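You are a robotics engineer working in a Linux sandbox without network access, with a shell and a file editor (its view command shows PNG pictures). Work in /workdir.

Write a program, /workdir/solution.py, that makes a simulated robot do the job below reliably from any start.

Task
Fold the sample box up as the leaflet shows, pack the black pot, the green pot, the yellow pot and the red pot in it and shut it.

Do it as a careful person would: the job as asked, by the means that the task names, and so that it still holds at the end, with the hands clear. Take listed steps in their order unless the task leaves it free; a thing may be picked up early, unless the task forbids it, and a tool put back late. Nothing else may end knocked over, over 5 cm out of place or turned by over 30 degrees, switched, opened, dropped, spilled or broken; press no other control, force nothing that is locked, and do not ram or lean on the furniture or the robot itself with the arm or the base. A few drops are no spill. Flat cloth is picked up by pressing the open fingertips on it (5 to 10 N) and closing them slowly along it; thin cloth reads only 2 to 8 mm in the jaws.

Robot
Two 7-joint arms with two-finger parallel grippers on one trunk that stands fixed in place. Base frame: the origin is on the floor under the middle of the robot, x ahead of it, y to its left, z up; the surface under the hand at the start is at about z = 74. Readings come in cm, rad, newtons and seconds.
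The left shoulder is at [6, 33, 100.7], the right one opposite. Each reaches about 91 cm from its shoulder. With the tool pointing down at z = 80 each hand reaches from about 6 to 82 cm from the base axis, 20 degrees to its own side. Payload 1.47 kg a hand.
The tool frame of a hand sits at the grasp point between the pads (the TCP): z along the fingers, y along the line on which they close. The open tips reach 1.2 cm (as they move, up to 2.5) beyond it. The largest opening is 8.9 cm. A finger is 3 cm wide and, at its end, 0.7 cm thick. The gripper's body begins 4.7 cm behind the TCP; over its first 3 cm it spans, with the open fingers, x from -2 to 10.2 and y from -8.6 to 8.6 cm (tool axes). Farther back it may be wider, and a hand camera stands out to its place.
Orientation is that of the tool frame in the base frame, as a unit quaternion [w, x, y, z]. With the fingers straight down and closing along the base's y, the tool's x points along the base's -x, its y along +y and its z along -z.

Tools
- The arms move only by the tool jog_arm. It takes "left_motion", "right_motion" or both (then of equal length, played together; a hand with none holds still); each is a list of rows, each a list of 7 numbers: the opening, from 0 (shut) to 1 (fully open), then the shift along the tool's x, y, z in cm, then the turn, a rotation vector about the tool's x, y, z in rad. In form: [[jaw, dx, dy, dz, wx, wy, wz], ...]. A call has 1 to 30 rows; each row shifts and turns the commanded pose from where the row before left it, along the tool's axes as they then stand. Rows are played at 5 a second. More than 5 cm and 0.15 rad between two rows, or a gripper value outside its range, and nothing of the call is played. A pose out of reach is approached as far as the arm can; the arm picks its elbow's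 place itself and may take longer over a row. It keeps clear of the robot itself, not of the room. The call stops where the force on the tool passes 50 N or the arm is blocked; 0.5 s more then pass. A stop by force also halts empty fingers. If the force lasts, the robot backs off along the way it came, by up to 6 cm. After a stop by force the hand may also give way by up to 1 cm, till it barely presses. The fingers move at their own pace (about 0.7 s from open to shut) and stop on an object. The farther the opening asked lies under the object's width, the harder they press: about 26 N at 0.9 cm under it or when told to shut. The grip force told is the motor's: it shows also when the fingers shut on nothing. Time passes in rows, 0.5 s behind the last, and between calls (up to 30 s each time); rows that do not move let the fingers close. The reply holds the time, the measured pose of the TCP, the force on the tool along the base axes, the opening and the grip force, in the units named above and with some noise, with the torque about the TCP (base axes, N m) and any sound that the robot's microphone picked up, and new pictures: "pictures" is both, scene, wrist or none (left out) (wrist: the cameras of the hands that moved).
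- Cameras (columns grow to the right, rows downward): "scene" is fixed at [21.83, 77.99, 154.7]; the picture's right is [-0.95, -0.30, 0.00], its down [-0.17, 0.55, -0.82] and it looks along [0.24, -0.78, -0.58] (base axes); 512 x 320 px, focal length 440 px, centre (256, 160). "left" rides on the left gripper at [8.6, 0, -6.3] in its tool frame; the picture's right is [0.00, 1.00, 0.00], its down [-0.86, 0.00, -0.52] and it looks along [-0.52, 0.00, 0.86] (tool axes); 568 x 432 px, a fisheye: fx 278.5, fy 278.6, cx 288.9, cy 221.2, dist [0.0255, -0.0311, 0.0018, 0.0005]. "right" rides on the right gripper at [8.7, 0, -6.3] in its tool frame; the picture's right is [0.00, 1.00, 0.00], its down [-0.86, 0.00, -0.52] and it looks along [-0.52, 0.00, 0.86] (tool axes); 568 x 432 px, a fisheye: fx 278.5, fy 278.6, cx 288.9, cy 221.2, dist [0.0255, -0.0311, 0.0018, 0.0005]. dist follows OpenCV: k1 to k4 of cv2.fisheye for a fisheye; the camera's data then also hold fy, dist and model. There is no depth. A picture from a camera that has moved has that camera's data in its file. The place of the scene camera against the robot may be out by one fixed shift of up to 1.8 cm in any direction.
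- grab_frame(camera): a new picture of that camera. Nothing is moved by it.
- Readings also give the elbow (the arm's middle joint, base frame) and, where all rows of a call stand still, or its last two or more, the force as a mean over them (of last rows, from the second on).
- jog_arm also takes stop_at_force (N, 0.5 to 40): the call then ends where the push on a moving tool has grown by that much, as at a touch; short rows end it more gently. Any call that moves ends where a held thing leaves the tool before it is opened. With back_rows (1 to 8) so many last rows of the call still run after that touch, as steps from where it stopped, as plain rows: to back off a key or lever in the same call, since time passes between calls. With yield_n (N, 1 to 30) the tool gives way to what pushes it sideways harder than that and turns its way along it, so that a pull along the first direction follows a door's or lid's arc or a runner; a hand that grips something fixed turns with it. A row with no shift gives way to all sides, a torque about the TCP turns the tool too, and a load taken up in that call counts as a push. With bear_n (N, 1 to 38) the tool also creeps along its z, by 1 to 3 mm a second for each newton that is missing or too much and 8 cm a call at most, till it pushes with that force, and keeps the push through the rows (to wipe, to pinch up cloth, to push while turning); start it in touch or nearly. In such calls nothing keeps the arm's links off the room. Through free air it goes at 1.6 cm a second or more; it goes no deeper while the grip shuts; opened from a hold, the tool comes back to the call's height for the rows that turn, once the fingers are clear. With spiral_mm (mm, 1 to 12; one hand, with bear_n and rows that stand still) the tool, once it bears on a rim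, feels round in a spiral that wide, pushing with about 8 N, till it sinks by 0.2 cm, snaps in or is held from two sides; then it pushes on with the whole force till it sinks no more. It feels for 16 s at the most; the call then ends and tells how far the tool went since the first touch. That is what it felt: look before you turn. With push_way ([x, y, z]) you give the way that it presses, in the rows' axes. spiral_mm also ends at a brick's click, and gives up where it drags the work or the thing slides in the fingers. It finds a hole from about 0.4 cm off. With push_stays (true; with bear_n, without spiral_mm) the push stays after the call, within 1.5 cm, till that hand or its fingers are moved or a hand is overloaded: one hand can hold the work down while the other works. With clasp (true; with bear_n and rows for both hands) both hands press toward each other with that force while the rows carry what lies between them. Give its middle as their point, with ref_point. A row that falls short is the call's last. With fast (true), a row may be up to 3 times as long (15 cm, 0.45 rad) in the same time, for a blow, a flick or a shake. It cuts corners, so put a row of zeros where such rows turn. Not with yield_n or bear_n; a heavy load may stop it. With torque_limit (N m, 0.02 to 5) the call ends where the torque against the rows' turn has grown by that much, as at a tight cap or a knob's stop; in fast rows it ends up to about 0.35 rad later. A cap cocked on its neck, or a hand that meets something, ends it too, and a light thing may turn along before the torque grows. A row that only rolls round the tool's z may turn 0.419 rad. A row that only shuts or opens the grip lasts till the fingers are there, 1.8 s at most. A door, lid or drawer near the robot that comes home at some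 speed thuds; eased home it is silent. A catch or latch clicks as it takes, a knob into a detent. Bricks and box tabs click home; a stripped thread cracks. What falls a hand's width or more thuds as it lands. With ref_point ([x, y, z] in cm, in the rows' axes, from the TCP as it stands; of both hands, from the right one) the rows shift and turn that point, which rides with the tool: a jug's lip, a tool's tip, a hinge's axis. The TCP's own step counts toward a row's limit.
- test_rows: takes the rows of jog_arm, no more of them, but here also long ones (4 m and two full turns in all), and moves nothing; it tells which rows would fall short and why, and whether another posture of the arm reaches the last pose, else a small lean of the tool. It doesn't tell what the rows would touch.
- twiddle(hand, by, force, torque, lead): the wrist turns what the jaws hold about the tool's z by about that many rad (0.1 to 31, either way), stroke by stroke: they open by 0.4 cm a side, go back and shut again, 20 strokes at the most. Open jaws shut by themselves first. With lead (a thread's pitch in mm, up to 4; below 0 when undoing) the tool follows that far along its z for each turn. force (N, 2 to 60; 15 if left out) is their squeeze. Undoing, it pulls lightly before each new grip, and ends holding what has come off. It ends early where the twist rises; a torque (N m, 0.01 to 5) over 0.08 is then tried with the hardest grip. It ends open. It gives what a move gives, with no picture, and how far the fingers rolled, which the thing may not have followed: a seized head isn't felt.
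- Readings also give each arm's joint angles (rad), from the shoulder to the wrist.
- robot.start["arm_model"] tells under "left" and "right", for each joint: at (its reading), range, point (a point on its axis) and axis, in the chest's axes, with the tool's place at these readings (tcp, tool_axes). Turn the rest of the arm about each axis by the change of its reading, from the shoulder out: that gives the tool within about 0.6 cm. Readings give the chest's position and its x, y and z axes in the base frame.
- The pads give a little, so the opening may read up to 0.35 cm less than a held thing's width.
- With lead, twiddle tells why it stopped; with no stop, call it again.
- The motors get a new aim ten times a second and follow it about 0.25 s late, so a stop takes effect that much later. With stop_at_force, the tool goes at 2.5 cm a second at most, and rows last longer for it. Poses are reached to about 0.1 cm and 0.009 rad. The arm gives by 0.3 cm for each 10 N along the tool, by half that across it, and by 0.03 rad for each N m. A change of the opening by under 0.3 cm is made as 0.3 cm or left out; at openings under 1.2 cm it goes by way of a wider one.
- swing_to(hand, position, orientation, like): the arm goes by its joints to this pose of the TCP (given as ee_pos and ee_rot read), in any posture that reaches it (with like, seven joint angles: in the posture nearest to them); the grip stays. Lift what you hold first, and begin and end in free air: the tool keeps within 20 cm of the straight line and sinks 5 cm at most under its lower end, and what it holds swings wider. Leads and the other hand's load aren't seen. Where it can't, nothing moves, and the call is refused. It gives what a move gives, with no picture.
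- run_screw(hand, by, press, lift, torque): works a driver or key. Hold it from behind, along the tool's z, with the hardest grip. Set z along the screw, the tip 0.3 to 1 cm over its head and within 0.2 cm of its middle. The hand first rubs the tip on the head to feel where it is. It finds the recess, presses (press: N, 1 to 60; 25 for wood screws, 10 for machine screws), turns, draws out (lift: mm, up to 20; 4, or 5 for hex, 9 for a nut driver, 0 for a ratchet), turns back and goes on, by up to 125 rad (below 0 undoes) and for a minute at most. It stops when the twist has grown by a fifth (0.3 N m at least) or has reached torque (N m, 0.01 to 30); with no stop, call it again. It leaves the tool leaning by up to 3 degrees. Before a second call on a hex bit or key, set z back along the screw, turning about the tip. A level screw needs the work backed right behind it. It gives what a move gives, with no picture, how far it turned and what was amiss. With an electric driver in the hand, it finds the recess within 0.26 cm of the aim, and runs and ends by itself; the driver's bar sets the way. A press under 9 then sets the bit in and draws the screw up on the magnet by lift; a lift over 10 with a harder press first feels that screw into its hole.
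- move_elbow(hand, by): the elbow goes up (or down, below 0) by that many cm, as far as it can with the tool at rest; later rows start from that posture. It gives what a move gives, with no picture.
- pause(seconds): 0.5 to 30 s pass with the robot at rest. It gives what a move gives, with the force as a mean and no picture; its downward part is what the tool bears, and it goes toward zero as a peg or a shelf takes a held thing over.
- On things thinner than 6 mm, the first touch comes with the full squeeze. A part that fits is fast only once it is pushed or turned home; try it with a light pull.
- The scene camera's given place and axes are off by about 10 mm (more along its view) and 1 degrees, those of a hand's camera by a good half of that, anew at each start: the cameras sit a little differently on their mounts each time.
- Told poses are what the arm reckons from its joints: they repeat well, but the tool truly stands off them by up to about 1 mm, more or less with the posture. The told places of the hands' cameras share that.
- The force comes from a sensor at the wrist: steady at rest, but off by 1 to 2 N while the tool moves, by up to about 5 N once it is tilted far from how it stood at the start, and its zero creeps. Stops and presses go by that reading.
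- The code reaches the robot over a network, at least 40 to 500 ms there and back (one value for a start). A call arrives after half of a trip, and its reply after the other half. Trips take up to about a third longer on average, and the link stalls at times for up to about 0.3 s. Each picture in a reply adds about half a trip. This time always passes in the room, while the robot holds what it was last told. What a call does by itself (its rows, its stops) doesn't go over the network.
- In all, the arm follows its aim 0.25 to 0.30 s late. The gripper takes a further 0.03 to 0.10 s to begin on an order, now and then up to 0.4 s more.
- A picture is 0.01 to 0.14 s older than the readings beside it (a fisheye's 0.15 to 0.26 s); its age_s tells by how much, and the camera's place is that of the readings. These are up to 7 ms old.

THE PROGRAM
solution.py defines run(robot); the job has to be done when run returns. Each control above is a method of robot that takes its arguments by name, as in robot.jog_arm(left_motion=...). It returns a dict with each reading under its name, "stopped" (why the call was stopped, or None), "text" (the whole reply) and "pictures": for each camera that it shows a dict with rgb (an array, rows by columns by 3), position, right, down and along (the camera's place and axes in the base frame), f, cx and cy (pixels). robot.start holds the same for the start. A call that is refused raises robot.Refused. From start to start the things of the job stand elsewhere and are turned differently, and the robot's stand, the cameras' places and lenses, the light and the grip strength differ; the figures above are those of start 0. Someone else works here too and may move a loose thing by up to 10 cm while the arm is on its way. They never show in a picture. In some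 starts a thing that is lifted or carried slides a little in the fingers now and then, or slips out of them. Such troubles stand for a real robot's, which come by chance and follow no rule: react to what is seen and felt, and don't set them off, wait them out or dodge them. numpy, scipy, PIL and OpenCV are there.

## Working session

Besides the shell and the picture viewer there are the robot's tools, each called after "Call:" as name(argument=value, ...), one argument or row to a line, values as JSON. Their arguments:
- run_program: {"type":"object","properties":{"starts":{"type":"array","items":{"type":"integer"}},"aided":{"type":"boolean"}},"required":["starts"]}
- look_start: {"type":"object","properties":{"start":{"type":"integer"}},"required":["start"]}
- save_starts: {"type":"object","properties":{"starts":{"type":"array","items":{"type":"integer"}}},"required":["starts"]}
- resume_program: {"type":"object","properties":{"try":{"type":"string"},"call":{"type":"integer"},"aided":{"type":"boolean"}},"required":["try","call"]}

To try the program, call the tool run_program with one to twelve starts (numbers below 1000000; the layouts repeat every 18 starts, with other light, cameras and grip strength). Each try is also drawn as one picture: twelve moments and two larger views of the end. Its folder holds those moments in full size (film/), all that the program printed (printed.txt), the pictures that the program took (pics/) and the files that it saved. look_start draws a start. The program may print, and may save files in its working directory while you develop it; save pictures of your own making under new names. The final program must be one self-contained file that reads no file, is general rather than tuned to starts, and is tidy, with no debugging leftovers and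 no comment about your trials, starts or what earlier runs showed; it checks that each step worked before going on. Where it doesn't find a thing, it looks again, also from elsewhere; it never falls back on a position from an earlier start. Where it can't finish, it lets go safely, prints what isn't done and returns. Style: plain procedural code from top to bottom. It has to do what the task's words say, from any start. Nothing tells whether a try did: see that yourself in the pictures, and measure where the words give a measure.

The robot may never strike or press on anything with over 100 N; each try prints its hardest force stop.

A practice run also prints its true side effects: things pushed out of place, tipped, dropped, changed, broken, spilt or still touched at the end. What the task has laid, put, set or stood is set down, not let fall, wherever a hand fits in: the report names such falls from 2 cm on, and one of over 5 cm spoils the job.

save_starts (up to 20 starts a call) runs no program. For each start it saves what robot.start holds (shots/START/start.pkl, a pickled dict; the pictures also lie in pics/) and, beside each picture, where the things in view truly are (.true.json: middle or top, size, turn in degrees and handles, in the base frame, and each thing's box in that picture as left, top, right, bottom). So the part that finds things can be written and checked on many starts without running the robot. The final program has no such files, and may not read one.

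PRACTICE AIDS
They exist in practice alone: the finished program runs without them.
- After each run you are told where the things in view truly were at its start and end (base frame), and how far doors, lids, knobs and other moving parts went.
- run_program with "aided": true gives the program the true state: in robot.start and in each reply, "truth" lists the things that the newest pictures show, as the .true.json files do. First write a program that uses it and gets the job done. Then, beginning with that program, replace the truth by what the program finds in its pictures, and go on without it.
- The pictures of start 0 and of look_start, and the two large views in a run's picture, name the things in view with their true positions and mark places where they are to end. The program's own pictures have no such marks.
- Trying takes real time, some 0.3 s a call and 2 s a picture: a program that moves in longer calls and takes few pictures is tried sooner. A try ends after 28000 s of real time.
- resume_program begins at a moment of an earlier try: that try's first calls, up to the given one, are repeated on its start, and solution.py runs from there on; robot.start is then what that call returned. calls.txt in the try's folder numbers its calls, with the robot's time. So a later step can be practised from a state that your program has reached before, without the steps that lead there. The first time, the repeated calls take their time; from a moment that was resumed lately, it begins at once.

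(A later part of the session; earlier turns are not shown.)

```bash
cd /workdir && ls && wc -l src/*.py && cat src/a_core.py
```

```text
build.sh
cam.py
clear.py
cn.py
dev_tail.py
ed.py
kin.py
lay.py
lib0.py
lib1.py
mont.py
off.py
ov.py
pics
pr.sh
res.sh
runs
shots
solution.py
src
src_v1
src_v2
start0
t1.py
t10.py
t11.py
t12.py
t2.py
t3.py
t4.py
t5.py
t6.py
t7.py
t8.py
t9.py
tmp
  290 src/a_core.py
  234 src/b_vision.py
  114 src/c_look.py
  337 src/d_fold.py
  178 src/e_pots.py
   63 src/f_run.py
 1216 total
"""Fold the sample box, pack the four pots in it and shut it.

Lengths are in cm and angles in degrees. Most places are given in the box
frame: its origin is on the table under the middle of the box's floor, y points
to the lid and x away from the robot (so it is a mirrored frame when the lid
lies to the robot's right). The "lid hand" is the one on the lid's side, the
"front hand" is the other.
"""
from itertools import product

import cv2
import numpy as np
from scipy.optimize import least_squares
from scipy.spatial.transform import Rotation

X, Y, Z = np.eye(3)
HANDS = ("left", "right")
LID, FRONT = 1, -1
SIDES = {-1: "near", 1: "far"}
ENDS = {FRONT: "front", LID: "back"}
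FRONT_PANELS = ("front wall", "wall top", "inner wall")
COLOURS = ("black", "green", "yellow", "red")

CARD = 0.3
POT_HEIGHT = 2.5
POT_WIDTH = 4.0
SLOTS = np.array([[-3.5, 3.6, CARD], [3.5, 3.6, CARD], [-3.5, -3.1, CARD], [3.5, -3.1, CARD]])

FULL_OPENING = 8.89
POSTURE = [0.2, 0.1, 0.4, 2.0, 0.0, 1.0, 0.6]
JOINT_GIVE = np.array([0.4, 1.1, 1.3, 1.1, 3.0, 1.7, 8.0]) * 1e-5
EVEN_GIVE = 0.025
EDGE_PUSH = 17.0
NEAREST_BOX = 39.0

now = {}


def sin(angle):
    return np.sin(np.radians(angle))


def cos(angle):
    return np.cos(np.radians(angle))


def turn(vector):
    return Rotation.from_rotvec(vector, degrees=True).as_matrix()


def need(condition, complaint):
    if not condition:
        raise RuntimeError(complaint)


# ------------------------------------------------------------------ the blank

def mirrored(half):
    return half + [(-x, y) for x, y in reversed(half)]


# name: (parent, distance of the crease from the origin, way out from it, flat outline)
PANELS = {
    "floor": (None, 0.0, Y, mirrored([(8.15, -8.65), (8.15, 8.66)])),
    "front wall": ("floor", 8.65, -Y, mirrored([(8.15, -8.65), (8.15, -13.75)])),
    "wall top": ("front wall", 13.75, -Y, mirrored([(7.8, -13.75), (7.8, -14.43)])),
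    "inner wall": ("wall top", 14.43, -Y, mirrored(
        [(7.8, -14.43), (7.5, -19.2), (6.07, -19.2), (6.07, -19.5), (2.8, -19.5), (2.8, -19.2)])),
    "back wall": ("floor", 8.66, Y, mirrored([(8.15, 8.66), (8.15, 13.76)])),
    "lid": ("back wall", 13.76, Y, mirrored([(7.85, 13.76), (7.85, 30.07)])),
    "flap": ("lid", 30.07, Y, mirrored([(7.3, 30.07), (6.1, 34.4)])),
}
for s, side in SIDES.items():
    PANELS[f"{side} side"] = ("floor", 8.15, s * X, [
        (s * 8.15, -8.32), (s * 13.15, -8.32), (s * 13.15, 8.32), (s * 8.15, 8.32)])
    PANELS[f"{side} wing"] = ("lid", 7.72, s * X, [(s * x, y) for x, y in (
        (7.72, 14.35), (9.22, 15.1), (10.72, 16.9), (12.0, 19.2), (12.0, 27.8), (7.72, 29.45))])
    for e, end in ENDS.items():
        PANELS[f"{side} {end} ear"] = (f"{side} side", 8.32, e * Y, [(s * x, e * y) for x, y in (
            (8.4, 8.32), (13.0, 8.32), (13.0, 12.2), (12.0, 14.2), (8.4, 14.2))])


def patch(x0, x1, y0, y1):
    return np.array([(x0, y0), (x1, y0), (x1, y1), (x0, y1)], np.float32)


# Patches of table beside the flat blank that the fingers and the hands need.
SIDE_LANES = [patch(13, 17, -7.6, 1.6), patch(-17, -13, -7.6, 1.6)]
END_LANES = [patch(12, 15.8, 21.9, 28), patch(-1.5, 1.5, -23.2, -19), patch(-13, 13.5, 12, 39)]


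def box_frame(place=None):
    """Origin and axes of the box frame for a place (x, y, turn) of the box."""
    x, y, yaw = now["place"] if place is None else place
    return np.array([x, y, now["table"]]), turn(yaw * Z) @ np.diag([1, now["mirror"], 1])


def to_box(points, place=None):
    origin, axes = box_frame(place)
    return (points - origin) @ axes


def to_base(points, place=None):
    origin, axes = box_frame(place)
    return points @ axes.T + origin


def folded(place, angles):
    """For each panel, the rotation and shift that take it from the flat blank to the base frame."""
    origin, axes = box_frame(place)
    frames = {None: (axes, origin)}
    for name, (parent, distance, out, _) in PANELS.items():
        axes, origin = frames[parent]
        crease = distance * out + CARD / 2 * Z
        fold = turn(angles[name] * np.cross(out, Z))
        frames[name] = (axes @ fold, origin + axes @ (crease - fold @ crease))
    return [frames[name] for name in PANELS]


def faces(place, angles):
    """The corners of both faces of every panel, in the base frame."""
    return [np.array([(x, y, z) for x, y in panel[3]]) @ axes.T + origin
            for panel, (axes, origin) in zip(PANELS.values(), folded(place, angles)) for z in (0, CARD)]


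def rim_points():
    """Points along the panels' edges: their panel, flat position and the edge's direction."""
    index, points, ways = [], [], []
    for i, (_, _, _, outline) in enumerate(PANELS.values()):
        corners = np.array([(x, y, CARD / 2) for x, y in outline])
        for a, b in zip(corners, np.roll(corners, -1, axis=0)):
            length = np.linalg.norm(b - a)
            for along in np.arange(0.5, length - 0.45, 0.5):
                index.append(i)
                points.append(a + (b - a) * along / length)
                ways.append((b - a) / length)
    return np.array(index), np.array(points), np.array(ways)


RIM_PANEL, RIM_POINT, RIM_WAY = rim_points()


# ------------------------------------------------------------------- the arms

def reading(hand, name):
    return now["reply"][f"{hand}_{name}"]


def tool_pose(hand):
    w, x, y, z = reading(hand, "ee_rot")
    return np.array(reading(hand, "ee_pos"), float), Rotation.from_quat([x, y, z, w]).as_matrix()


def take_stock(hand):
    """Take the measured pose as the one from which the next rows start."""
    now["aim"][hand] = (*tool_pose(hand), now["aim"][hand][2])


def finger_reach(opening):
    """How far the fingertips stand out beyond the TCP."""
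    return np.sqrt(5.5 ** 2 - ((opening - 1.8) / 2) ** 2) - 2.98


def tip(hand):
    position, axes = tool_pose(hand)
    return to_box(position + axes[:, 2] * finger_reach(min(reading(hand, "grip_width"), FULL_OPENING)))


def force(hand):
    return np.array(reading(hand, "force")) @ box_frame()[1]


def give(hand, load):
    """How far the fingertips yield to a force on them, in the arm's present posture."""
    model = now["arm model"][hand]
    axes, origin = np.eye(3), np.array(now["reply"]["chest position"], float)
    levers = []
    for point, axis, zero, angle in zip(
            np.array(model["point"]), np.array(model["axis"]), model["at"], reading(hand, "joint angles")):
        levers.append(np.cross(axes @ axis, to_base(tip(hand)) - (axes @ point + origin)))
        joint = turn(np.degrees(angle - zero) * axis)
        axes, origin = axes @ joint, origin + axes @ (point - joint @ point)
    jacobian = np.array(levers) @ box_frame()[1]
    return jacobian.T @ (JOINT_GIVE * (jacobian @ load)) + EVEN_GIVE * load


def stance(camera=0.0, x=0.0, y=0.0):
    """Tool axes: fingers down, the camera at that bearing, the wrist leaning so far toward x and y."""
    return turn([-y, x, 0]) @ turn(camera * Z) @ np.diag([1.0, -1.0, -1.0])


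def pose(point, axes, opening=0.0, offset=(0, 0, 0), place=None):
    """The aim that puts the fingertips, or a point at that offset from them, at a point."""
    position = np.array(point, float) - axes @ (np.array(offset, float) + finger_reach(opening) * Z)
    return to_base(position, place), box_frame(place)[1] @ axes @ np.diag([1, now["mirror"], 1]), opening


def touching(point, axes, way=-Z):
    """The aim that puts the corner of the shut fingertips that leads along a way at a point."""
    lead = np.clip(20 * (way @ axes), -1, 1)
    return pose(point, axes, offset=lead * [1.5, 0.45, 0])


def shifted(hand, shift=(0, 0, 0), opening=None):
    position, axes, old = now["aim"][hand]
    return position + box_frame()[1] @ np.array(shift, float), axes, old if opening is None else opening


def play(paths, step=4.0, dwell=0, **options):
    """Move each hand through its list of aims, all in step; give the reason of a stop, if any."""
    count = max(len(path) for path in paths.values()) + dwell
    rows = {hand: [] for hand in paths}
    for i in range(count):
        legs = {}
        for hand, path in paths.items():
            start, axes, _ = now["aim"][hand]
            end, end_axes, opening = now["aim"][hand] = path[min(i, len(path) - 1)]
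            legs[hand] = (axes, end - start, Rotation.from_matrix(axes.T @ end_axes).as_rotvec(), opening)
        parts = max(max(1, np.linalg.norm(shift) / step, np.linalg.norm(twist) / 0.14)
                    for _, shift, twist, _ in legs.values())
        parts = int(np.ceil(parts - 1e-6))
        for hand, (axes, shift, twist, opening) in legs.items():
            for _ in range(parts):
                row = [np.clip(opening / FULL_OPENING, 0, 1), *(shift @ axes / parts), *(twist / parts)]
                rows[hand].append([float(value) for value in row])
                axes = axes @ Rotation.from_rotvec(twist / parts).as_matrix()
    for first in range(0, max(len(each) for each in rows.values()), 30):
        motions = {f"{hand}_motion": rows[hand][first:first + 30] for hand in paths}
        reply = now["reply"] = now["robot"].jog_arm(**motions, **options)
        now["clicks"] += reply["text"].count("click")
        if reply["stopped"]:
            for hand in paths:
                take_stock(hand)
            return reply["stopped"]
    return None


def move(paths, **options):
    """A move that has to run to its end."""
    stop = play(paths, **options)
    need(not stop, f"a move was stopped ({stop})")
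    need("out of reach" not in now["reply"]["text"], "a pose was out of reach")


def squeeze(paths, **options):
    """A move in which springy card may come loose between the fingers without harm."""
    stop = play(paths, **options)
    if stop:
        need("held thing" in stop, f"a move was stopped ({stop})")
        move({hand: path[-1:] for hand, path in paths.items()}, **options)


def travel(paths, **options):
    """A move that ends in free air, where any miss can be measured and made up."""
    for _ in range(3):
        stop = play(paths, dwell=2, **options)
        need(not stop, f"a move was stopped ({stop})")
        missed = {}
        for hand, path in paths.items():
            position, axes = tool_pose(hand)
            twist = Rotation.from_matrix(axes.T @ path[-1][1]).magnitude()
            if np.linalg.norm(position - path[-1][0]) > 0.2 or twist > 0.015:
                take_stock(hand)
                missed[hand] = path[-1:]
        paths = missed
        if not paths:
            return
    need(all(np.linalg.norm(tool_pose(hand)[0] - path[-1][0]) < 0.6 for hand, path in paths.items()),
         "a pose was out of reach")


def swing(hand, aim):
    x, y, z, w = Rotation.from_matrix(aim[1]).as_quat().tolist()
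    now["reply"] = now["robot"].swing_to(hand=hand, position=aim[0].tolist(), orientation=[w, x, y, z], like=POSTURE)
    take_stock(hand)


def straighten(hand):
    """Bring an arm whose elbow has wandered back to its usual posture; the hand ends where it is."""
    if np.abs(np.subtract(reading(hand, "joint angles"), POSTURE))[[0, 2, 4]].max() > 0.7:
        try:
            swing(hand, now["aim"][hand])
        except now["robot"].Refused:
            pass


def wait(seconds):
    now["reply"] = now["robot"].pause(seconds=seconds)
```

```bash
cd /workdir && cat src/b_vision.py src/c_look.py
```

```text
# ---------------------------------------------------------------- the cameras

CELL = 0.25
MAP_X, MAP_Y = np.meshgrid(np.arange(0, 110, CELL), np.arange(-80, 80, CELL), indexing="ij")


def new_view(name, picture):
    rgb = cv2.GaussianBlur(np.asarray(picture["rgb"], np.float32), (0, 0), 0.7)
    warmth = rgb[..., 0] - rgb[..., 2]
    return {"name": name, "lens": picture, "rgb": rgb, "warmth": warmth, "tint": warmth / (rgb.sum(axis=2) + 30),
            "position": np.array(picture["position"], float),
            "axes": np.array([picture[axis] for axis in ("right", "down", "along")], float).T}


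def snap(*names):
    return [new_view(name, now["robot"].grab_frame(camera=name)["pictures"][name]) for name in names]


def camera_pose(view, mounts=None):
    """The told place and axes of a camera, put right for how it sits on its mount."""
    mount = (mounts or now["mounts"]).get(view["name"], np.zeros(6))
    return view["position"] + view["axes"] @ mount[:3], view["axes"] @ turn(mount[3:])


def pixels(view, points):
    position, axes = camera_pose(view)
    lens = view["lens"]
    x, y, z = np.moveaxis((points - position) @ axes, -1, 0)
    if lens.get("model") == "fisheye":
        radius = np.hypot(x, y) + 1e-9
        angle = np.minimum(np.arctan2(radius, z), 1.5)
        scale = angle * np.polyval([*lens["dist"][::-1], 1], angle ** 2) / radius
    else:
        scale = 1 / np.maximum(z, 1e-3)
    return np.stack([lens["cx"] + lens["f"] * scale * x, lens["cy"] + lens.get("fy", lens["f"]) * scale * y], -1)


def sample(view, layer, points):
    spots = np.clip(pixels(view, points), -10, 3000).astype(np.float32)
    return cv2.remap(view[layer], spots[..., 0], spots[..., 1], cv2.INTER_LINEAR)


def from_above(view, layer, height=0.0):
    """A layer of a picture as a map of the level plane at that height over the table."""
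    return sample(view, layer, np.dstack([MAP_X, MAP_Y, np.full(MAP_X.shape, now["table"] + height)]))


def card_or_table(view, height=0.0):
    """A map that is 1 where the picture has the card's colour, -1 where it has the table's, else 0."""
    tint = from_above(view, "tint", height)
    return (tint > 0.09).astype(np.float32) - (tint < -0.07)


def on_table(points, eye):
    """Where points fall on the table as seen from a camera."""
    drop = np.maximum(eye[2] - points[..., 2:], 3.0)
    return eye + (points - eye) * (eye[2] - now["table"]) / drop


def cells(points):
    return (points[..., :2] - [MAP_X[0, 0], MAP_Y[0, 0]]) / CELL


def value_at(chart, points):
    fine = len(chart) // len(MAP_X)
    row, column = np.clip(np.round(fine * cells(points)).astype(int), 0, np.array(chart.shape[:2]) - 1).T
    return chart[row, column]


def silhouette(view, outlines, fine=1):
    """A map, so many times finer than the others, of the table that the box hides from a camera."""
    eye = camera_pose(view)[0]
    hidden = np.zeros(fine * np.array(MAP_X.shape), np.uint8)
    for corners in outlines:
        polygon = np.round(16 * fine * cells(on_table(corners, eye))[:, ::-1]).astype(np.int32)
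        cv2.fillPoly(hidden, [polygon], 1, shift=4)
    return hidden


def ring(inner, outer):
    span = np.arange(-int(outer / CELL), int(outer / CELL) + 1) * CELL
    radius = np.hypot(*np.meshgrid(span, span))
    return ((inner <= radius) & (radius <= outer)).astype(np.uint8)


def disc(radius):
    return ring(0, radius)


def search_box(views, yaws):
    """The place at which the box's silhouette best matches the pictures, and the match (1 at most)."""
    best = (-1.0, now["place"])
    charts = [card_or_table(view)[::2, ::2] for view in views]
    for yaw in yaws:
        x, y, _ = now["place"]
        outlines = faces((x, y, yaw), now["angles"])
        spectrum = 0
        for view, chart in zip(views, charts):
            inside = silhouette(view, outlines)[::2, ::2]
            around = cv2.dilate(inside, disc(2.5)[::2, ::2]) - inside
            pattern = (inside / max(inside.sum(), 1) - around / max(around.sum(), 1)).astype(np.float32)
            spectrum = spectrum + cv2.mulSpectrums(cv2.dft(chart), cv2.dft(pattern), 0, conjB=True)
        match = np.fft.fftshift(cv2.idft(spectrum, flags=cv2.DFT_SCALE | cv2.DFT_REAL_OUTPUT)) / (2 * len(views))
        shift = (np.array(np.unravel_index(match.argmax(), match.shape)) - np.array(match.shape) // 2) * 2 * CELL
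        if match.max() > best[0]:
            best = (match.max(), np.array([x + shift[0], y + shift[1], yaw]))
    return best[1], best[0]


def choose_folds(views, choices):
    """Of several sets of fold angles, take the one that the pictures bear out; the first wins a tie."""
    charts = [card_or_table(view) for view in views]
    scores = []
    for choice in choices:
        outlines = faces(now["place"], {**now["angles"], **choice})
        covered = sum((chart * silhouette(view, outlines)).sum() for view, chart in zip(views, charts))
        scores.append(covered * CELL ** 2 - 0.03 * sum(abs(choice[name] - choices[0][name]) for name in choice))
    now["angles"].update(choices[int(np.argmax(scores))])


def rim_in_base(place, angles, chosen, offset):
    """Chosen rim points, each moved by an offset in the flat blank, in the base frame."""
    axes, origins = (np.array(part)[RIM_PANEL[chosen]] for part in zip(*folded(place, angles)))
    return np.einsum("nij,nj->ni", axes, RIM_POINT[chosen] + offset) + origins


def find_edges(view, span):
    """Follow the box's silhouette and find the step from card to table within so many pixels of it."""
    place, angles = now["place"], now["angles"]
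    eye, axes = camera_pose(view)
    hidden = silhouette(view, faces(place, angles), 4)
    every = np.arange(len(RIM_POINT))
    spot, ahead, above = (on_table(rim_in_base(place, angles, every, offset), eye)
                          for offset in (0, 0.1 * RIM_WAY, 0.1 * Z))
    out = np.cross(ahead - spot, Z)
    out /= np.linalg.norm(out, axis=1, keepdims=True) + 1e-9
    sign = value_at(hidden, spot - 0.6 * out).astype(int) - value_at(hidden, spot + 0.6 * out)
    chosen = np.flatnonzero(sign)
    out = (sign[:, None] * out)[chosen]
    face = np.sign(((above - spot)[chosen] * out).sum(axis=1))[:, None] * CARD / 2 * Z
    spot = on_table(rim_in_base(place, angles, chosen, face), eye)
    pitch = 0.1 / (np.linalg.norm(pixels(view, spot + 0.1 * out) - pixels(view, spot), axis=1) + 1e-3)

    offsets = np.arange(-span - 3, span + 3.1, 0.5)
    line = spot[:, None] + (pitch[:, None] * offsets)[..., None] * out[:, None]
    warmth, tint = sample(view, "warmth", line), sample(view, "tint", line)
    fall = warmth[:, 4:-8] - warmth[:, 8:-4]
    outermost = value_at(hidden, spot + 0.15 * out) == 0
    fitting = (tint[:, :-12] > 0.06) & (tint[:, 12:] < -0.07) & outermost[:, None]
    peak = np.clip(np.argmax(fall * fitting, axis=1), 1, fall.shape[1] - 2)
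    rows = np.arange(len(peak))
    before, top, after = (fall[rows, peak + k] for k in (-1, 0, 1))
    found = fitting[rows, peak] & (top >= np.maximum(before, after)) & (top > 8)
    offset = offsets[peak + 6] + 0.25 * (after - before) / (2 * top - before - after + 1e-6)
    rays = (spot + (offset * pitch)[:, None] * out - eye) @ axes
    return view, chosen[found], face[found], out[found], pitch[found], rays[found]


def fit_box(views, loose=(), calibrate=False):
    """Fit the box's place and the loose folds, or the cameras' mounts, to the edges in the pictures.

    Gives the number of edge points that fit and their share of all that were found.
    """
    cameras = HANDS if calibrate else ()
    values = np.concatenate([now["place"], [0.0], [now["angles"][name] for name in loose],
                             *(now["mounts"][name] for name in cameras)])
    expected = np.concatenate([values[:4 + len(loose)], np.zeros(6 * len(cameras))])
    spread = np.array([10, 10, 20, 0.2] + [5.0] * len(loose) + [0.3] * 6 * len(cameras))

    def unpack(values):
        angles = {**now["angles"], **dict(zip(loose, values[4:]))}
        mounts = {**now["mounts"], **dict(zip(cameras, values[4 + len(loose):].reshape(-1, 6)))}
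        return values[:3], angles, mounts

    def misses(values):
        place, angles, mounts = unpack(values)
        parts = []
        for view, chosen, face, out, pitch, rays in edges:
            eye, axes = camera_pose(view, mounts)
            rays = rays @ axes.T
            seen = eye + rays * (now["table"] - eye[2]) / rays[:, 2:]
            model = on_table(rim_in_base(place, angles, chosen, face), eye)
            parts.append(((seen - model) * out).sum(axis=1) / pitch - values[3])
        return np.concatenate(parts)

    for span, slack in ((16, 4.0), (10, 2.0), (5, 1.0), (3, 0.7)):
        edges = [find_edges(view, span) for view in views]
        for _ in range(2):
            weights = (1 + (misses(values) / slack) ** 2) ** -0.5
            values = least_squares(lambda v: np.concatenate([weights * misses(v), (v - expected) / spread]),
                                   values, method="lm", max_nfev=3 * (len(values) + 1)).x
        now["place"], now["angles"], now["mounts"] = unpack(values)
    edges = [find_edges(view, 8) for view in views]
    good = np.abs(misses(values)) < 1.5
    return good.sum(), good.sum() / max(len(good), 1)


def find_table(views):
    """A map of the bare table top."""
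    seen = np.any([card_or_table(view) < 0 for view in views], axis=0).astype(np.uint8)
    count, patches, sizes, _ = cv2.connectedComponentsWithStats(cv2.morphologyEx(seen, cv2.MORPH_OPEN, disc(0.8)))
    need(count > 1, "the table was not found")
    return (patches == 1 + sizes[1:, cv2.CC_STAT_AREA].argmax()).astype(np.uint8)


def mean_over(chart, shape):
    return cv2.filter2D(chart, -1, shape / shape.sum())


def find_pots(views):
    """The pots' places by colour: each shows a white label in the ring of its cap."""
    cap = np.argwhere(ring(1.6, 1.9)) - int(1.9 / CELL)
    found = []
    for view in views:
        rgb = from_above(view, "rgb", POT_HEIGHT)
        white, label = rgb.min(axis=2), mean_over(rgb, disc(1.1))
        contrast = 1 - (cv2.dilate(white, ring(1.7, 2.1)) + 20) / (label.min(axis=2) + 20)
        score = cv2.GaussianBlur(contrast, (0, 0), 0.6)
        surround = mean_over(np.abs(card_or_table(view, POT_HEIGHT)), ring(2.5, 4.5))
        peaks = (score == cv2.dilate(score, disc(2.0))) & (score > 0.15) & (surround > 0.4)
        for cell in np.argwhere(peaks[8:-8, 8:-8]) + 8:
            r, g, b = (rgb[tuple((cell + cap).T)] / label[tuple(cell)]).T
            likeness = np.array([0.2 - np.ptp([r, g, b], axis=0) / 2, g - (r + b) / 2, np.minimum(r, g) - b, r - g])
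            votes = ((likeness == likeness.max(axis=0)) & (likeness > 0.05)).mean(axis=1)
            near = tuple(slice(i - 2, i + 3) for i in cell)
            weight = np.maximum(score[near] - 0.6 * score[tuple(cell)], 0)
            place = np.array([*(np.average(chart[near], weights=weight) for chart in (MAP_X, MAP_Y)), now["table"]])
            if votes.max() > 0.75:
                found.append((score[tuple(cell)], COLOURS[votes.argmax()], place))
    pots = {}
    for _, colour, place in sorted(found, key=lambda each: -each[0]):
        if colour not in pots and all(np.linalg.norm(place - other) > 3 for other in pots.values()):
            pots[colour] = place
    return pots


# ------------------------------------------------------------ finding things

def arm(end):
    """The hand on the lid's side (LID) or on the front wall's side (FRONT)."""
    return HANDS[0] if end * now["mirror"] > 0 else HANDS[1]


def lid_is_up():
    return now["angles"]["back wall"] > 10


def go_to_lookouts(x=-5.5, lean=-10.0, spread=0.0):
    """Lift both hands clear of the card and take them, apart, to where they see the box."""
    crowded = tip(arm(LID))[1] - tip(arm(FRONT))[1] < 25
    paths = {}
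    for end in (LID, FRONT):
        hand = arm(end)
        high = lid_is_up() and end == LID
        rise = max(0.0, (24 if high else 11) - tip(hand)[2])
        paths[hand] = [shifted(hand, rise * Z), shifted(hand, [0, 8 * end * crowded, rise], 0.0),
                       pose([x, 5 + (15 + spread) * end, 24 if high else 19], stance(0, lean))]
    travel(paths)
    for hand in HANDS:
        straighten(hand)


def unsettled():
    """The folds that may have sprung or been pushed since the last look."""
    angles = now["angles"]
    locked = angles["inner wall"] > 85
    return [name for name, (parent, *_) in PANELS.items()
            if parent and max(angles[name], angles[parent]) > 10
            and not (locked and (name in FRONT_PANELS or name.endswith("front ear")))]


def locate(views, doubtful=()):
    """Bring the places of box and pots and the folds up to date; tell whether the pictures bear them out."""
    before = now["place"], dict(now["angles"])
    place, _ = search_box(views, now["place"][2] + np.arange(-40, 41, 5))
    if np.abs((place - now["place"]) / [1.2, 1.2, 6]).max() > 1:
        now["place"] = place
    for first in range(0, len(doubtful), 2):
        pair = doubtful[first:first + 2]
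        ranges = [(now["angles"][name], *range(-40 if name.endswith("ear") else 0, 101, 10)) for name in pair]
        choose_folds(views, [dict(zip(pair, angles)) for angles in product(*ranges)])
    count, share = fit_box(views, list(dict.fromkeys([*doubtful, *unsettled()])))
    if count < 100 or share < 0.7:
        now["place"], now["angles"] = before
        return False
    now["seen"] = find_pots(views)
    now["pots"].update(now["seen"])
    return True


def look(doubtful=()):
    for x, spread, names in ((-5.5, 0, doubtful), (-3, -3, [*doubtful, *unsettled()]), (-8, 4, unsettled())):
        go_to_lookouts(x, spread=spread)
        if locate(snap(*HANDS), names):
            return
    need(False, "the box was not found")


def look_for_pots():
    """Look ahead, from where the folds are seen too poorly to be judged, until all pots have been found."""
    missing, angles = set(COLOURS), dict(now["angles"])
    for x, spread in ((8, 0), (3, 10), (8, -3), (-2, 0), (8, 16)):
        go_to_lookouts(x, -25, spread)
        if locate(snap(*HANDS)):
            missing -= set(now["seen"])
        now["angles"] = dict(angles)
        if not missing:
            return
    need(False, f"these pots were not found: {', '.join(missing)}")


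def feel_table():
    """Take the table's height from a touch on the floor of the blank."""
    hand = arm(FRONT)
    travel({hand: [pose([0, -4, 15], stance()), pose([0, -4, 3], stance())]})
    need(play({hand: [pose([0, -4, -3], stance())]}, step=0.25, stop_at_force=4), "the table was not felt")
    now["table"] += tip(hand)[2] - CARD
    travel({hand: [shifted(hand, 15 * Z)]})


def survey_views(x, y, z, camera, lean):
    middle = (now["place"][0], np.clip(now["place"][1], -8, 8), 0)
    travel({arm(end): [pose([x, y * end, z], stance(camera * end, lean), place=middle)] for end in (LID, FRONT)})
    return snap(*HANDS)


def survey():
    """Find the blank, the table's height and near edge, and how the cameras sit on the hands."""
    for end in (LID, FRONT):
        swing(arm(end), pose([-5, 26 * end, 30], stance(60 * end)))
    for x in (0, -6, 5, 0):
        views = survey_views(x, 20, 28, 90, 0)
        place, match = search_box(views, range(-180, 180, 5))
        if match < 0.35:
            continue
        now["mirror"] = 1 if cos(place[2]) > 0 else -1
        now["place"] = np.array([place[0], place[1], (place[2] + 90) % 180 - 90])
        views += survey_views(8, 16, 22, 0, -25)
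        feel_table()
        views += survey_views(0, 16, 13, 45, 0)
        now["mounts"] = {hand: np.zeros(6) for hand in HANDS}
        count, share = fit_box(views, calibrate=True)
        if count > 500 and share > 0.9:
            now["bare table"] = find_table(views)
            now["edge"] = MAP_X[np.argmax(now["bare table"].sum(axis=1) * CELL > 15), 0]
            now["pots"] = find_pots(views)
            return
    need(False, "the blank was not found")
```

```bash
cd /workdir && cat src/d_fold.py
```

```text
# ------------------------------------------------------------------- folding

def come_down(targets):
    """Take each hand to over its aim, then down to it, feeling for anything in the way."""
    hover = {hand: [(position + max(0.0, now["table"] + 11.5 - position[2]) * Z, axes, opening)]
             for hand, (position, axes, opening) in targets.items()}
    travel(hover)
    move({hand: [aim] for hand, aim in targets.items()}, step=0.5, dwell=1, stop_at_force=8)


def press(hand, point, axes, load, idle):
    """Press the shut fingertips on a point, step by step up to a load, and leave them so."""
    depth = 0.5 * load
    for _ in range(5):
        move({hand: [touching(point - give(hand, depth * Z), axes)]}, step=0.5, dwell=2)
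        short = load - (force(hand)[2] - idle)
        if short < 4:
            return
        depth += 0.75 * min(short, 0.6 * load)
    need(short < load / 2, "the card was not felt under the fingers")


def hold_down(holder, x, y, axes, others, load=25.0):
    """Pin the card to the table at (x, y) while the other hand comes down to its aim."""
    point = np.array([x, y, CARD])
    come_down({holder: touching(point + 1.2 * Z, axes), **others})
    press(holder, point, axes, load, force(holder)[2])


def hold_floor(end):
    """Pin the floor with the hand of that end, leaning out of the other hand's way."""
    hold_down(arm(end), 0, 4 * end, stance(90 * end, 0, 20 * end), {}, 30)


def feel_edge(hand, crease, out, width, axes):
    """Set the fingertips against a flat panel's edge, just off the table; give the crease's place as they find it."""
    def at(reach, height, load=0 * Z):
        return touching(crease + reach * out + height * Z - give(hand, load), axes, -out)

    move({hand: [at(width - 1.5, 0.5), at(width - 1.5, CARD, 6 * Z)]}, step=1, dwell=2)
    top = tip(hand)[2]
    level = top - 0.16
    for slack in (0.06, 0.08, 0.1, 0.12, 0.14):
        move({hand: [shifted(hand, out + Z), at(width + 0.7, top + 0.6), at(width + 0.7, level)]}, step=1, dwell=2)
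        if tip(hand)[2] < top - 0.22:
            level += top - 0.18 - tip(hand)[2]
            move({hand: [at(width + 0.7, level)]}, dwell=2)
        idle = force(hand)
        move({hand: [at(width + 0.2, level)] + [at(width - 0.2, level, load * out) for load in (0, 3, 6)]},
             step=0.5, dwell=2)
        miss, high = (tip(hand) - crease) @ out - 1.5 - width, tip(hand)[2] - (top - 0.19)
        if (force(hand) - idle) @ out > 3 and -0.55 < miss < 0.4 and high < slack:
            return crease + miss * out + tip(hand)[2] * Z, idle
        level += 0.1 if miss >= 0.4 else -np.clip(high, 0.03, 0.13)
    need(False, "the panel's edge was not felt")


def lift_edge(hand, crease, out, width, axes):
    """Raise a flat panel: press against its edge and carry the edge up round the crease by friction."""
    def at(reach, height, load=0 * Z):
        return touching(felt + reach * out + height * Z - give(hand, load), axes, -out)

    for _ in range(3):
        felt, idle = feel_edge(hand, crease, out, width, axes)
        move({hand: [at(width, 0, 12 * out), at(width, 0, EDGE_PUSH * out)]}, dwell=2)
        extra = give(hand, np.clip(EDGE_PUSH - (force(hand) - idle) @ out, -6, 10) * out) @ out
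        arc = [at(width * cos(a) - extra * (1 - a / 54), width * sin(a) - min(0.3, a / 30),
                  (EDGE_PUSH - a / 10) * (cos(a) * out + sin(a) * Z) + min(4, a / 4) * (sin(a) * out - cos(a) * Z))
               for a in (0, 0, *range(2, 36, 2), *range(36, 55, 3))]
        move({hand: arc}, dwell=2)
        raised = (force(hand) - idle) @ out > 1.5
        move({hand: [at(reach, width * sin(54) - 0.6) for reach in (0.8 * width, width + 0.5)]}, step=1.5)
        if raised:
            return
    need(False, "the panel's edge slipped off the fingers")


def push_up(hand, crease, out, width, axes):
    """From under a raised panel's edge, push it nearly upright."""
    start = [touching(crease + (width + 0.5) * out + height * Z, axes, -out) for height in (3, 0.7, 0.7)]
    arc = [touching(crease + width * cos(a) * out + max(0.7, width * sin(a) - 1.4) * Z - give(hand, 5 * out),
                    axes, -out) for a in np.linspace(22, 80, 11)]
    move({hand: start + arc}, step=1.5)


def on_back(hand, crease, out, radius, angle, axes, load=0.0):
    """The aim that puts the fingertips on the back of a panel that stands at an angle."""
    along, back = cos(angle) * out + sin(angle) * Z, sin(angle) * out - cos(angle) * Z
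    return touching(crease + CARD / 2 * (Z + back) + radius * along - give(hand, load * back), axes, -back)


def fold_panel(name, end, holding, stance_at, lift_y, push_y, beyond, seconds):
    """Fold a panel so far beyond its place that it springs back to it, while the other hand holds the card."""
    hand = arm(end)
    _, distance, out, outline = PANELS[name]
    width = (np.array(outline) @ out[:2]).max() - distance
    lifted, pushed, radius = distance * out + lift_y * Y, distance * out + push_y * Y, 0.71 * width
    if now["angles"][name] < 14:
        start = touching(lifted + (width - 1.5) * out + 2.2 * Z, stance_at(0), -out)
        hold_down(arm(-end), *holding, {hand: start}, 35)
        lift_edge(hand, lifted, out, width, stance_at(0))
        now["angles"][name] = 24.0
    else:
        hold_down(arm(-end), *holding, {hand: touching(pushed + (width + 0.7) * out + 3 * Z, stance_at(80), -out)}, 35)
    push_up(hand, pushed, out, width, stance_at(80))
    arc = np.linspace(90, beyond, 13)
    loads = 5 + 0.3 * np.maximum(arc - 130, 0) * name.endswith("side")
    move({hand: [on_back(hand, pushed, out, radius, a, stance_at(a), load) for a, load in zip(arc, loads)]}, dwell=2)
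    now["angles"][name] = 0.64 * (beyond - 17)
    wait(seconds)
    move({hand: [on_back(hand, pushed, out, radius, a, stance_at(a)) for a in np.arange(beyond - 20, 55, -20)]})


def fold_inward(name, side, end, middle, aside, beyond, seconds):
    """Fold a near or far panel; the two hands keep to their own sides of its middle."""
    def stance_at(angle):
        return stance(0, np.interp(angle, [0, 80, 120], [0, 8 * (side < 0), 10 * side]), 17 * end * (angle > 0))

    x, axes = (7, stance(0, 10, -20 * end)) if side < 0 else (-3, stance(90 * end, 0, -15 * end))
    fold_panel(name, end, (x, middle - 2 * end, axes), stance_at, middle, middle + aside * end, beyond, seconds)


def fold_side(side):
    name = f"{SIDES[side]} side"
    again = now["angles"][name] > 75
    fold_inward(name, side, FRONT, 0, 6, 149 if again else 147, 30 if again else 20)
    now["angles"][name] = 87.0


def fold_wing(side):
    fold_inward(f"{SIDES[side]} wing", side, LID, 23, 3.5, 162, 3)


def fold_flap():
    """The flap is left springy, so that it will bear on the front wall and keep the lid shut."""
    fold_panel("flap", LID, (0, 20, stance(0, 0, -20)), lambda angle: stance(90), 0, 0, 120, 0.5)


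def square_side(hand, side, y, axes):
    """Push a side that was drawn outward upright again."""
    def at(x, z):
        return touching([side * x, y, z], axes, -side * X)
    move({hand: [at(10.5, 7.5), at(10.5, 5.5), at(10.5, 3.5), at(9.5, 3.5), at(8.8, 3.5), at(8.3, 3.5)]
          + [at(8.0, 3.5)] * 3 + [at(9.5, 3.5), at(9.5, 7.5)]})


def fold_ears(end):
    """Swing the ears at one end inward with a fingertip, round their upright creases."""
    hand = arm(end)
    hold_floor(-end)
    for side in (1, -1):
        name = f"{SIDES[side]} {ENDS[end]} ear"
        if now["angles"][name] > 75:
            continue
        arc = []
        for a in (min(-45, now["angles"][name] - 33), -20, *np.linspace(0, 166, 17)):
            along, back = np.array([-side * sin(a), end * cos(a), 0]), np.array([side * cos(a), end * sin(a), 0])
            axes = stance(0, -10 * side * np.clip((a - 70) / 60, 0, 1), 10 * end)
            clear = CARD / 2 + np.abs(back @ axes) @ [1.5, 0.5, 0]
            arc.append(pose(np.array([8.15 * side, 8.32 * end, 0.9]) + 3.6 * along + clear * back, axes))
        come_down({hand: arc[0]})
        move({hand: arc[1:]}, dwell=12)
        move({hand: arc[-3:-10:-2] + [arc[-10]]})
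        move({hand: [shifted(hand, 6.5 * Z)]})
        now["angles"][name] = 90.0
    for side in (-1, 1):
        square_side(hand, side, 6 * end, stance(0, 0, 15 * end))


def on_inner_wall(wall, top, total, reach):
    """A point on the back of the inner wall, for the angles of the front wall, the wall top and all three."""
    def along(angle):
        return np.array([0, -cos(angle), sin(angle)])
    return (np.array([0, -8.65, CARD / 2]) + 5.1 * along(wall) + 0.68 * along(wall + top)
            + reach * along(total) + CARD / 2 * along(total - 90))


def front_stands_at(*angles):
    now["angles"].update(zip(FRONT_PANELS, angles))


def at_front(hand, y, z, load=(0, 0, 0)):
    return touching(np.array([0, y, z]) - give(hand, np.array(load, float)), stance(-90), Y)


def raise_front(hand):
    """Lift the inner wall and push it over, so that it draws the front wall up."""
    if now["angles"]["inner wall"] < 14:
        come_down({hand: at_front(hand, -17.6, 2.2)})
        lift_edge(hand, -14.15 * Y, -Y, 5.05, stance(-90))
        front_stands_at(0, 3, 21)
    else:
        come_down({hand: at_front(hand, -19.8, 3)})
    arc = []
    for total in range(20, 189, 8):
        wall, top = np.interp(total, [50, 90, 165], [0, 32, 90]), np.interp(total, [20, 60], [0, 12])
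        _, y, z = on_inner_wall(wall, top, total, 4.72 if total < 90 else 3.2) - 1.5 * Z * (total < 90)
        arc.append(at_front(hand, y, max(0.7, z), (0, -4 * sin(total) - 2 * (total < 50), 4 * max(0, -cos(total)))))
    move({hand: [at_front(hand, -19.6, 0.7)] * 2}, step=1.5)
    move({hand: arc}, dwell=2)
    front_stands_at(47, 11, 30)
    move({hand: [arc[-4], arc[-7], arc[-10], at_front(hand, -15, 8)]}, step=2)


def astride_front(total):
    """The aim that has one finger on the inner wall's back, at that angle, and the other outside the front wall."""
    wall, top = np.interp(total, [88, 165], [47, 90]), np.interp(total, [88, 165, 270], [11, 30, 62])
    point = on_inner_wall(wall, top, total, 3.2) + 4 * X
    lean = np.clip(0.6 * (262 - total), 0, 30)
    opening = min(7.5, (point[1] - np.interp(total, [55, 150, 175], [-22, -13, -8.9])) / cos(lean))
    axes = turn(lean * X) @ stance(0, 15)
    return pose(point + 0.3 * Z, axes, opening, [0, -opening / 2 - np.interp(total, [160, 200], [0.45, 0]), 0])


def roll_front(hand):
    """Roll the inner wall over between the open jaws, until it hangs inside the ears."""
    if now["angles"]["front wall"] > 80:
        come_down({hand: (*astride_front(270)[:2], 4.0)})
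        return
    come_down({hand: astride_front(55)})
    front_stands_at(50, 30, 70)
    for first, last in ((60, 150), (155, 185), (190, 215), (220, 240), (245, 265)):
        squeeze({hand: [astride_front(total) for total in range(first, last + 1, 5)]}, step=1.5, dwell=2)


def lock_front(hand, helper):
    """One hand pinches the doubled wall flat while the other presses its tabs into the floor's slots."""
    top, axes = np.array([-5.5, -8.3, 5.5]), stance(90, -8)
    squeeze({hand: [shifted(hand, opening=0.7)]}, dwell=3)
    move({helper: [shifted(helper, 8 * Z), touching([-5.5, 0, 8], axes), touching(top + 2 * Z, axes)]}, dwell=2)
    move({helper: [touching(top + 0.7 * Z, axes)]}, step=1, dwell=2)
    idle, clicks = force(helper)[2], now["clicks"]
    for load in (28, 32, 36):
        press(helper, top, axes, load, idle)
        if now["clicks"] >= clicks + 2:
            break
        for opening in (1.3, 0.7):
            squeeze({hand: [shifted(hand, opening=opening)]}, dwell=4)
    move({hand: [shifted(hand, opening=4.0)]}, dwell=3)
    move({helper: [shifted(helper, 3 * Z), touching([-5.5, 4, 11], axes)]})
    move({hand: [shifted(hand, 7 * Z, 7.0)]})


def fold_front():
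    hand, helper = arm(FRONT), arm(LID)
    hold_floor(LID)
    if now["angles"]["front wall"] < 30:
        raise_front(hand)
    roll_front(hand)
    lock_front(hand, helper)
    need(now["clicks"] >= 2, "the tabs did not click home")
    front_stands_at(90, 90, 90)


def behind_lid(angle):
    """The aim that puts the upright fingers behind the end of the lid, which stands at that angle."""
    return touching([0, 8.66 + 21.4 * cos(angle), 21.4 * sin(angle) - 2.35], stance(90), -Y)


def lid_slope():
    return now["angles"]["back wall"] + 0.76 * now["angles"]["lid"]


def get_behind_lid(hand):
    """Bring the fingers down behind the raised lid; give the angle at which they are."""
    angle = lid_slope() - 2
    position, axes, _ = behind_lid(angle)
    position = position + 4 * box_frame()[1] @ Y
    over = np.array([*position[:2], max(position[2] + 12, tool_pose(hand)[0][2])])
    travel({hand: [(over, axes, 0.0), (position, axes, 0.0)]})
    return angle


def raise_lid():
    """Pull the lid up by its flap, so that the back wall's crease gives and not the lid's."""
    hand, start = arm(LID), max(0.0, lid_slope())

    def grip(angle, opening=0.0, reach=1.8):
        slope = np.interp(angle, [0, 45, 75], [68, 113, 122])
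        radius = 21.41 + 0.15 * (angle > start)
        end = np.array([0, 8.66 + radius * cos(angle), CARD / 2 + radius * sin(angle)])
        return pose(end + reach * (cos(slope) * Y + sin(slope) * Z), stance(0, 0, 90 - slope), opening)

    hold_down(arm(FRONT), 0, -1, stance(-90, 0, -15), {})
    travel({hand: [grip(start, 3.5, 11), grip(start, 3.5, 6)]})
    move({hand: [grip(start, 3.5)]}, step=0.5, stop_at_force=8)
    move({hand: [grip(start)]}, dwell=2)
    need(reading(hand, "grip_width") > 0.1, "the flap was not caught")
    now["angles"]["back wall"] = 24.0
    move({hand: [grip(a) for a in np.linspace(start, 75, 26)]}, dwell=2)
    need(reading(hand, "grip_width") > 0.1, "the flap slipped out of the fingers")
    move({hand: [grip(a) for a in np.linspace(75, 35, 10)]}, dwell=2)
    move({hand: [grip(35, 3.5)] * 3 + [grip(35, 3.5, 7)]})
    move({hand: [behind_lid(a) for a in np.arange(get_behind_lid(hand), 97, 4)]})
    now["angles"]["back wall"] = 31.0
    move({hand: [behind_lid(a) for a in range(90, 29, -10)]})
    move({hand: [shifted(hand, [0, 4, 6])]})


def on_lid(angle, reach, lean):
    """The aim that puts the fingertips on the lid's top when the lid is that far from shut."""
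    back = np.array([0, sin(angle), cos(angle)])
    point = np.array([0, 8.66, 5.25]) + reach * np.array([0, -cos(angle), sin(angle)]) + CARD / 2 * back
    return touching(point, stance(90, 0, lean), -back)


def tuck_lid():
    """One hand brings the lid over and down while the other tucks the flap in behind the front wall."""
    hand, helper = arm(LID), arm(FRONT)

    def tuck(*points):
        return {helper: [touching([0, y, z], stance(-90, 0, -10), Y) for y, z in points]}

    travel(tuck((-22, 12)))
    move({hand: [behind_lid(a) for a in np.arange(min(90, get_behind_lid(hand)), 93, 4)]})
    now["angles"].update({"back wall": 45.0, "lid": 35.0})
    move({hand: [on_lid(a, np.interp(a, [25, 80], [10.5, 13.8]), np.interp(a, [50, 80], [15, 0]))
                 for a in range(80, 24, -5)]}, dwell=2)
    travel(tuck((-13, 9), (-10.5, 7.6)))
    move(tuck((-9.2, 7.5), (-8.6, 6.9), (-8, 6.4), (-7.5, 6.1), (-7.2, 6)), step=0.5, dwell=2)
    move({hand: [on_lid(a, 10.5, 15) for a in (23, 21, 19, 17, 15, 14, 13)]}, dwell=2)
    move(tuck((-9, 6.5), (-13, 9), (-22, 12)))


def shut_lid():
    """Press the tucked lid home and give it time to spring up, should it not hold."""
    hand = arm(LID)
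    if now["angles"]["back wall"] + now["angles"]["lid"] < 165:
        tuck_lid()
    else:
        travel({hand: [on_lid(45, 14, 15), on_lid(22, 11.5, 15)]})
    move({hand: [on_lid(a, 11.5, 15) for a in (13, 10, 7, 4, 2, 0, -1.5)]}, dwell=2)
    now["angles"].update({"back wall": 90.0, "lid": 90.0, "flap": 90.0})
    move({hand: [shifted(hand, Z), shifted(hand, 8 * Z)]}, step=1)
    wait(5)
```

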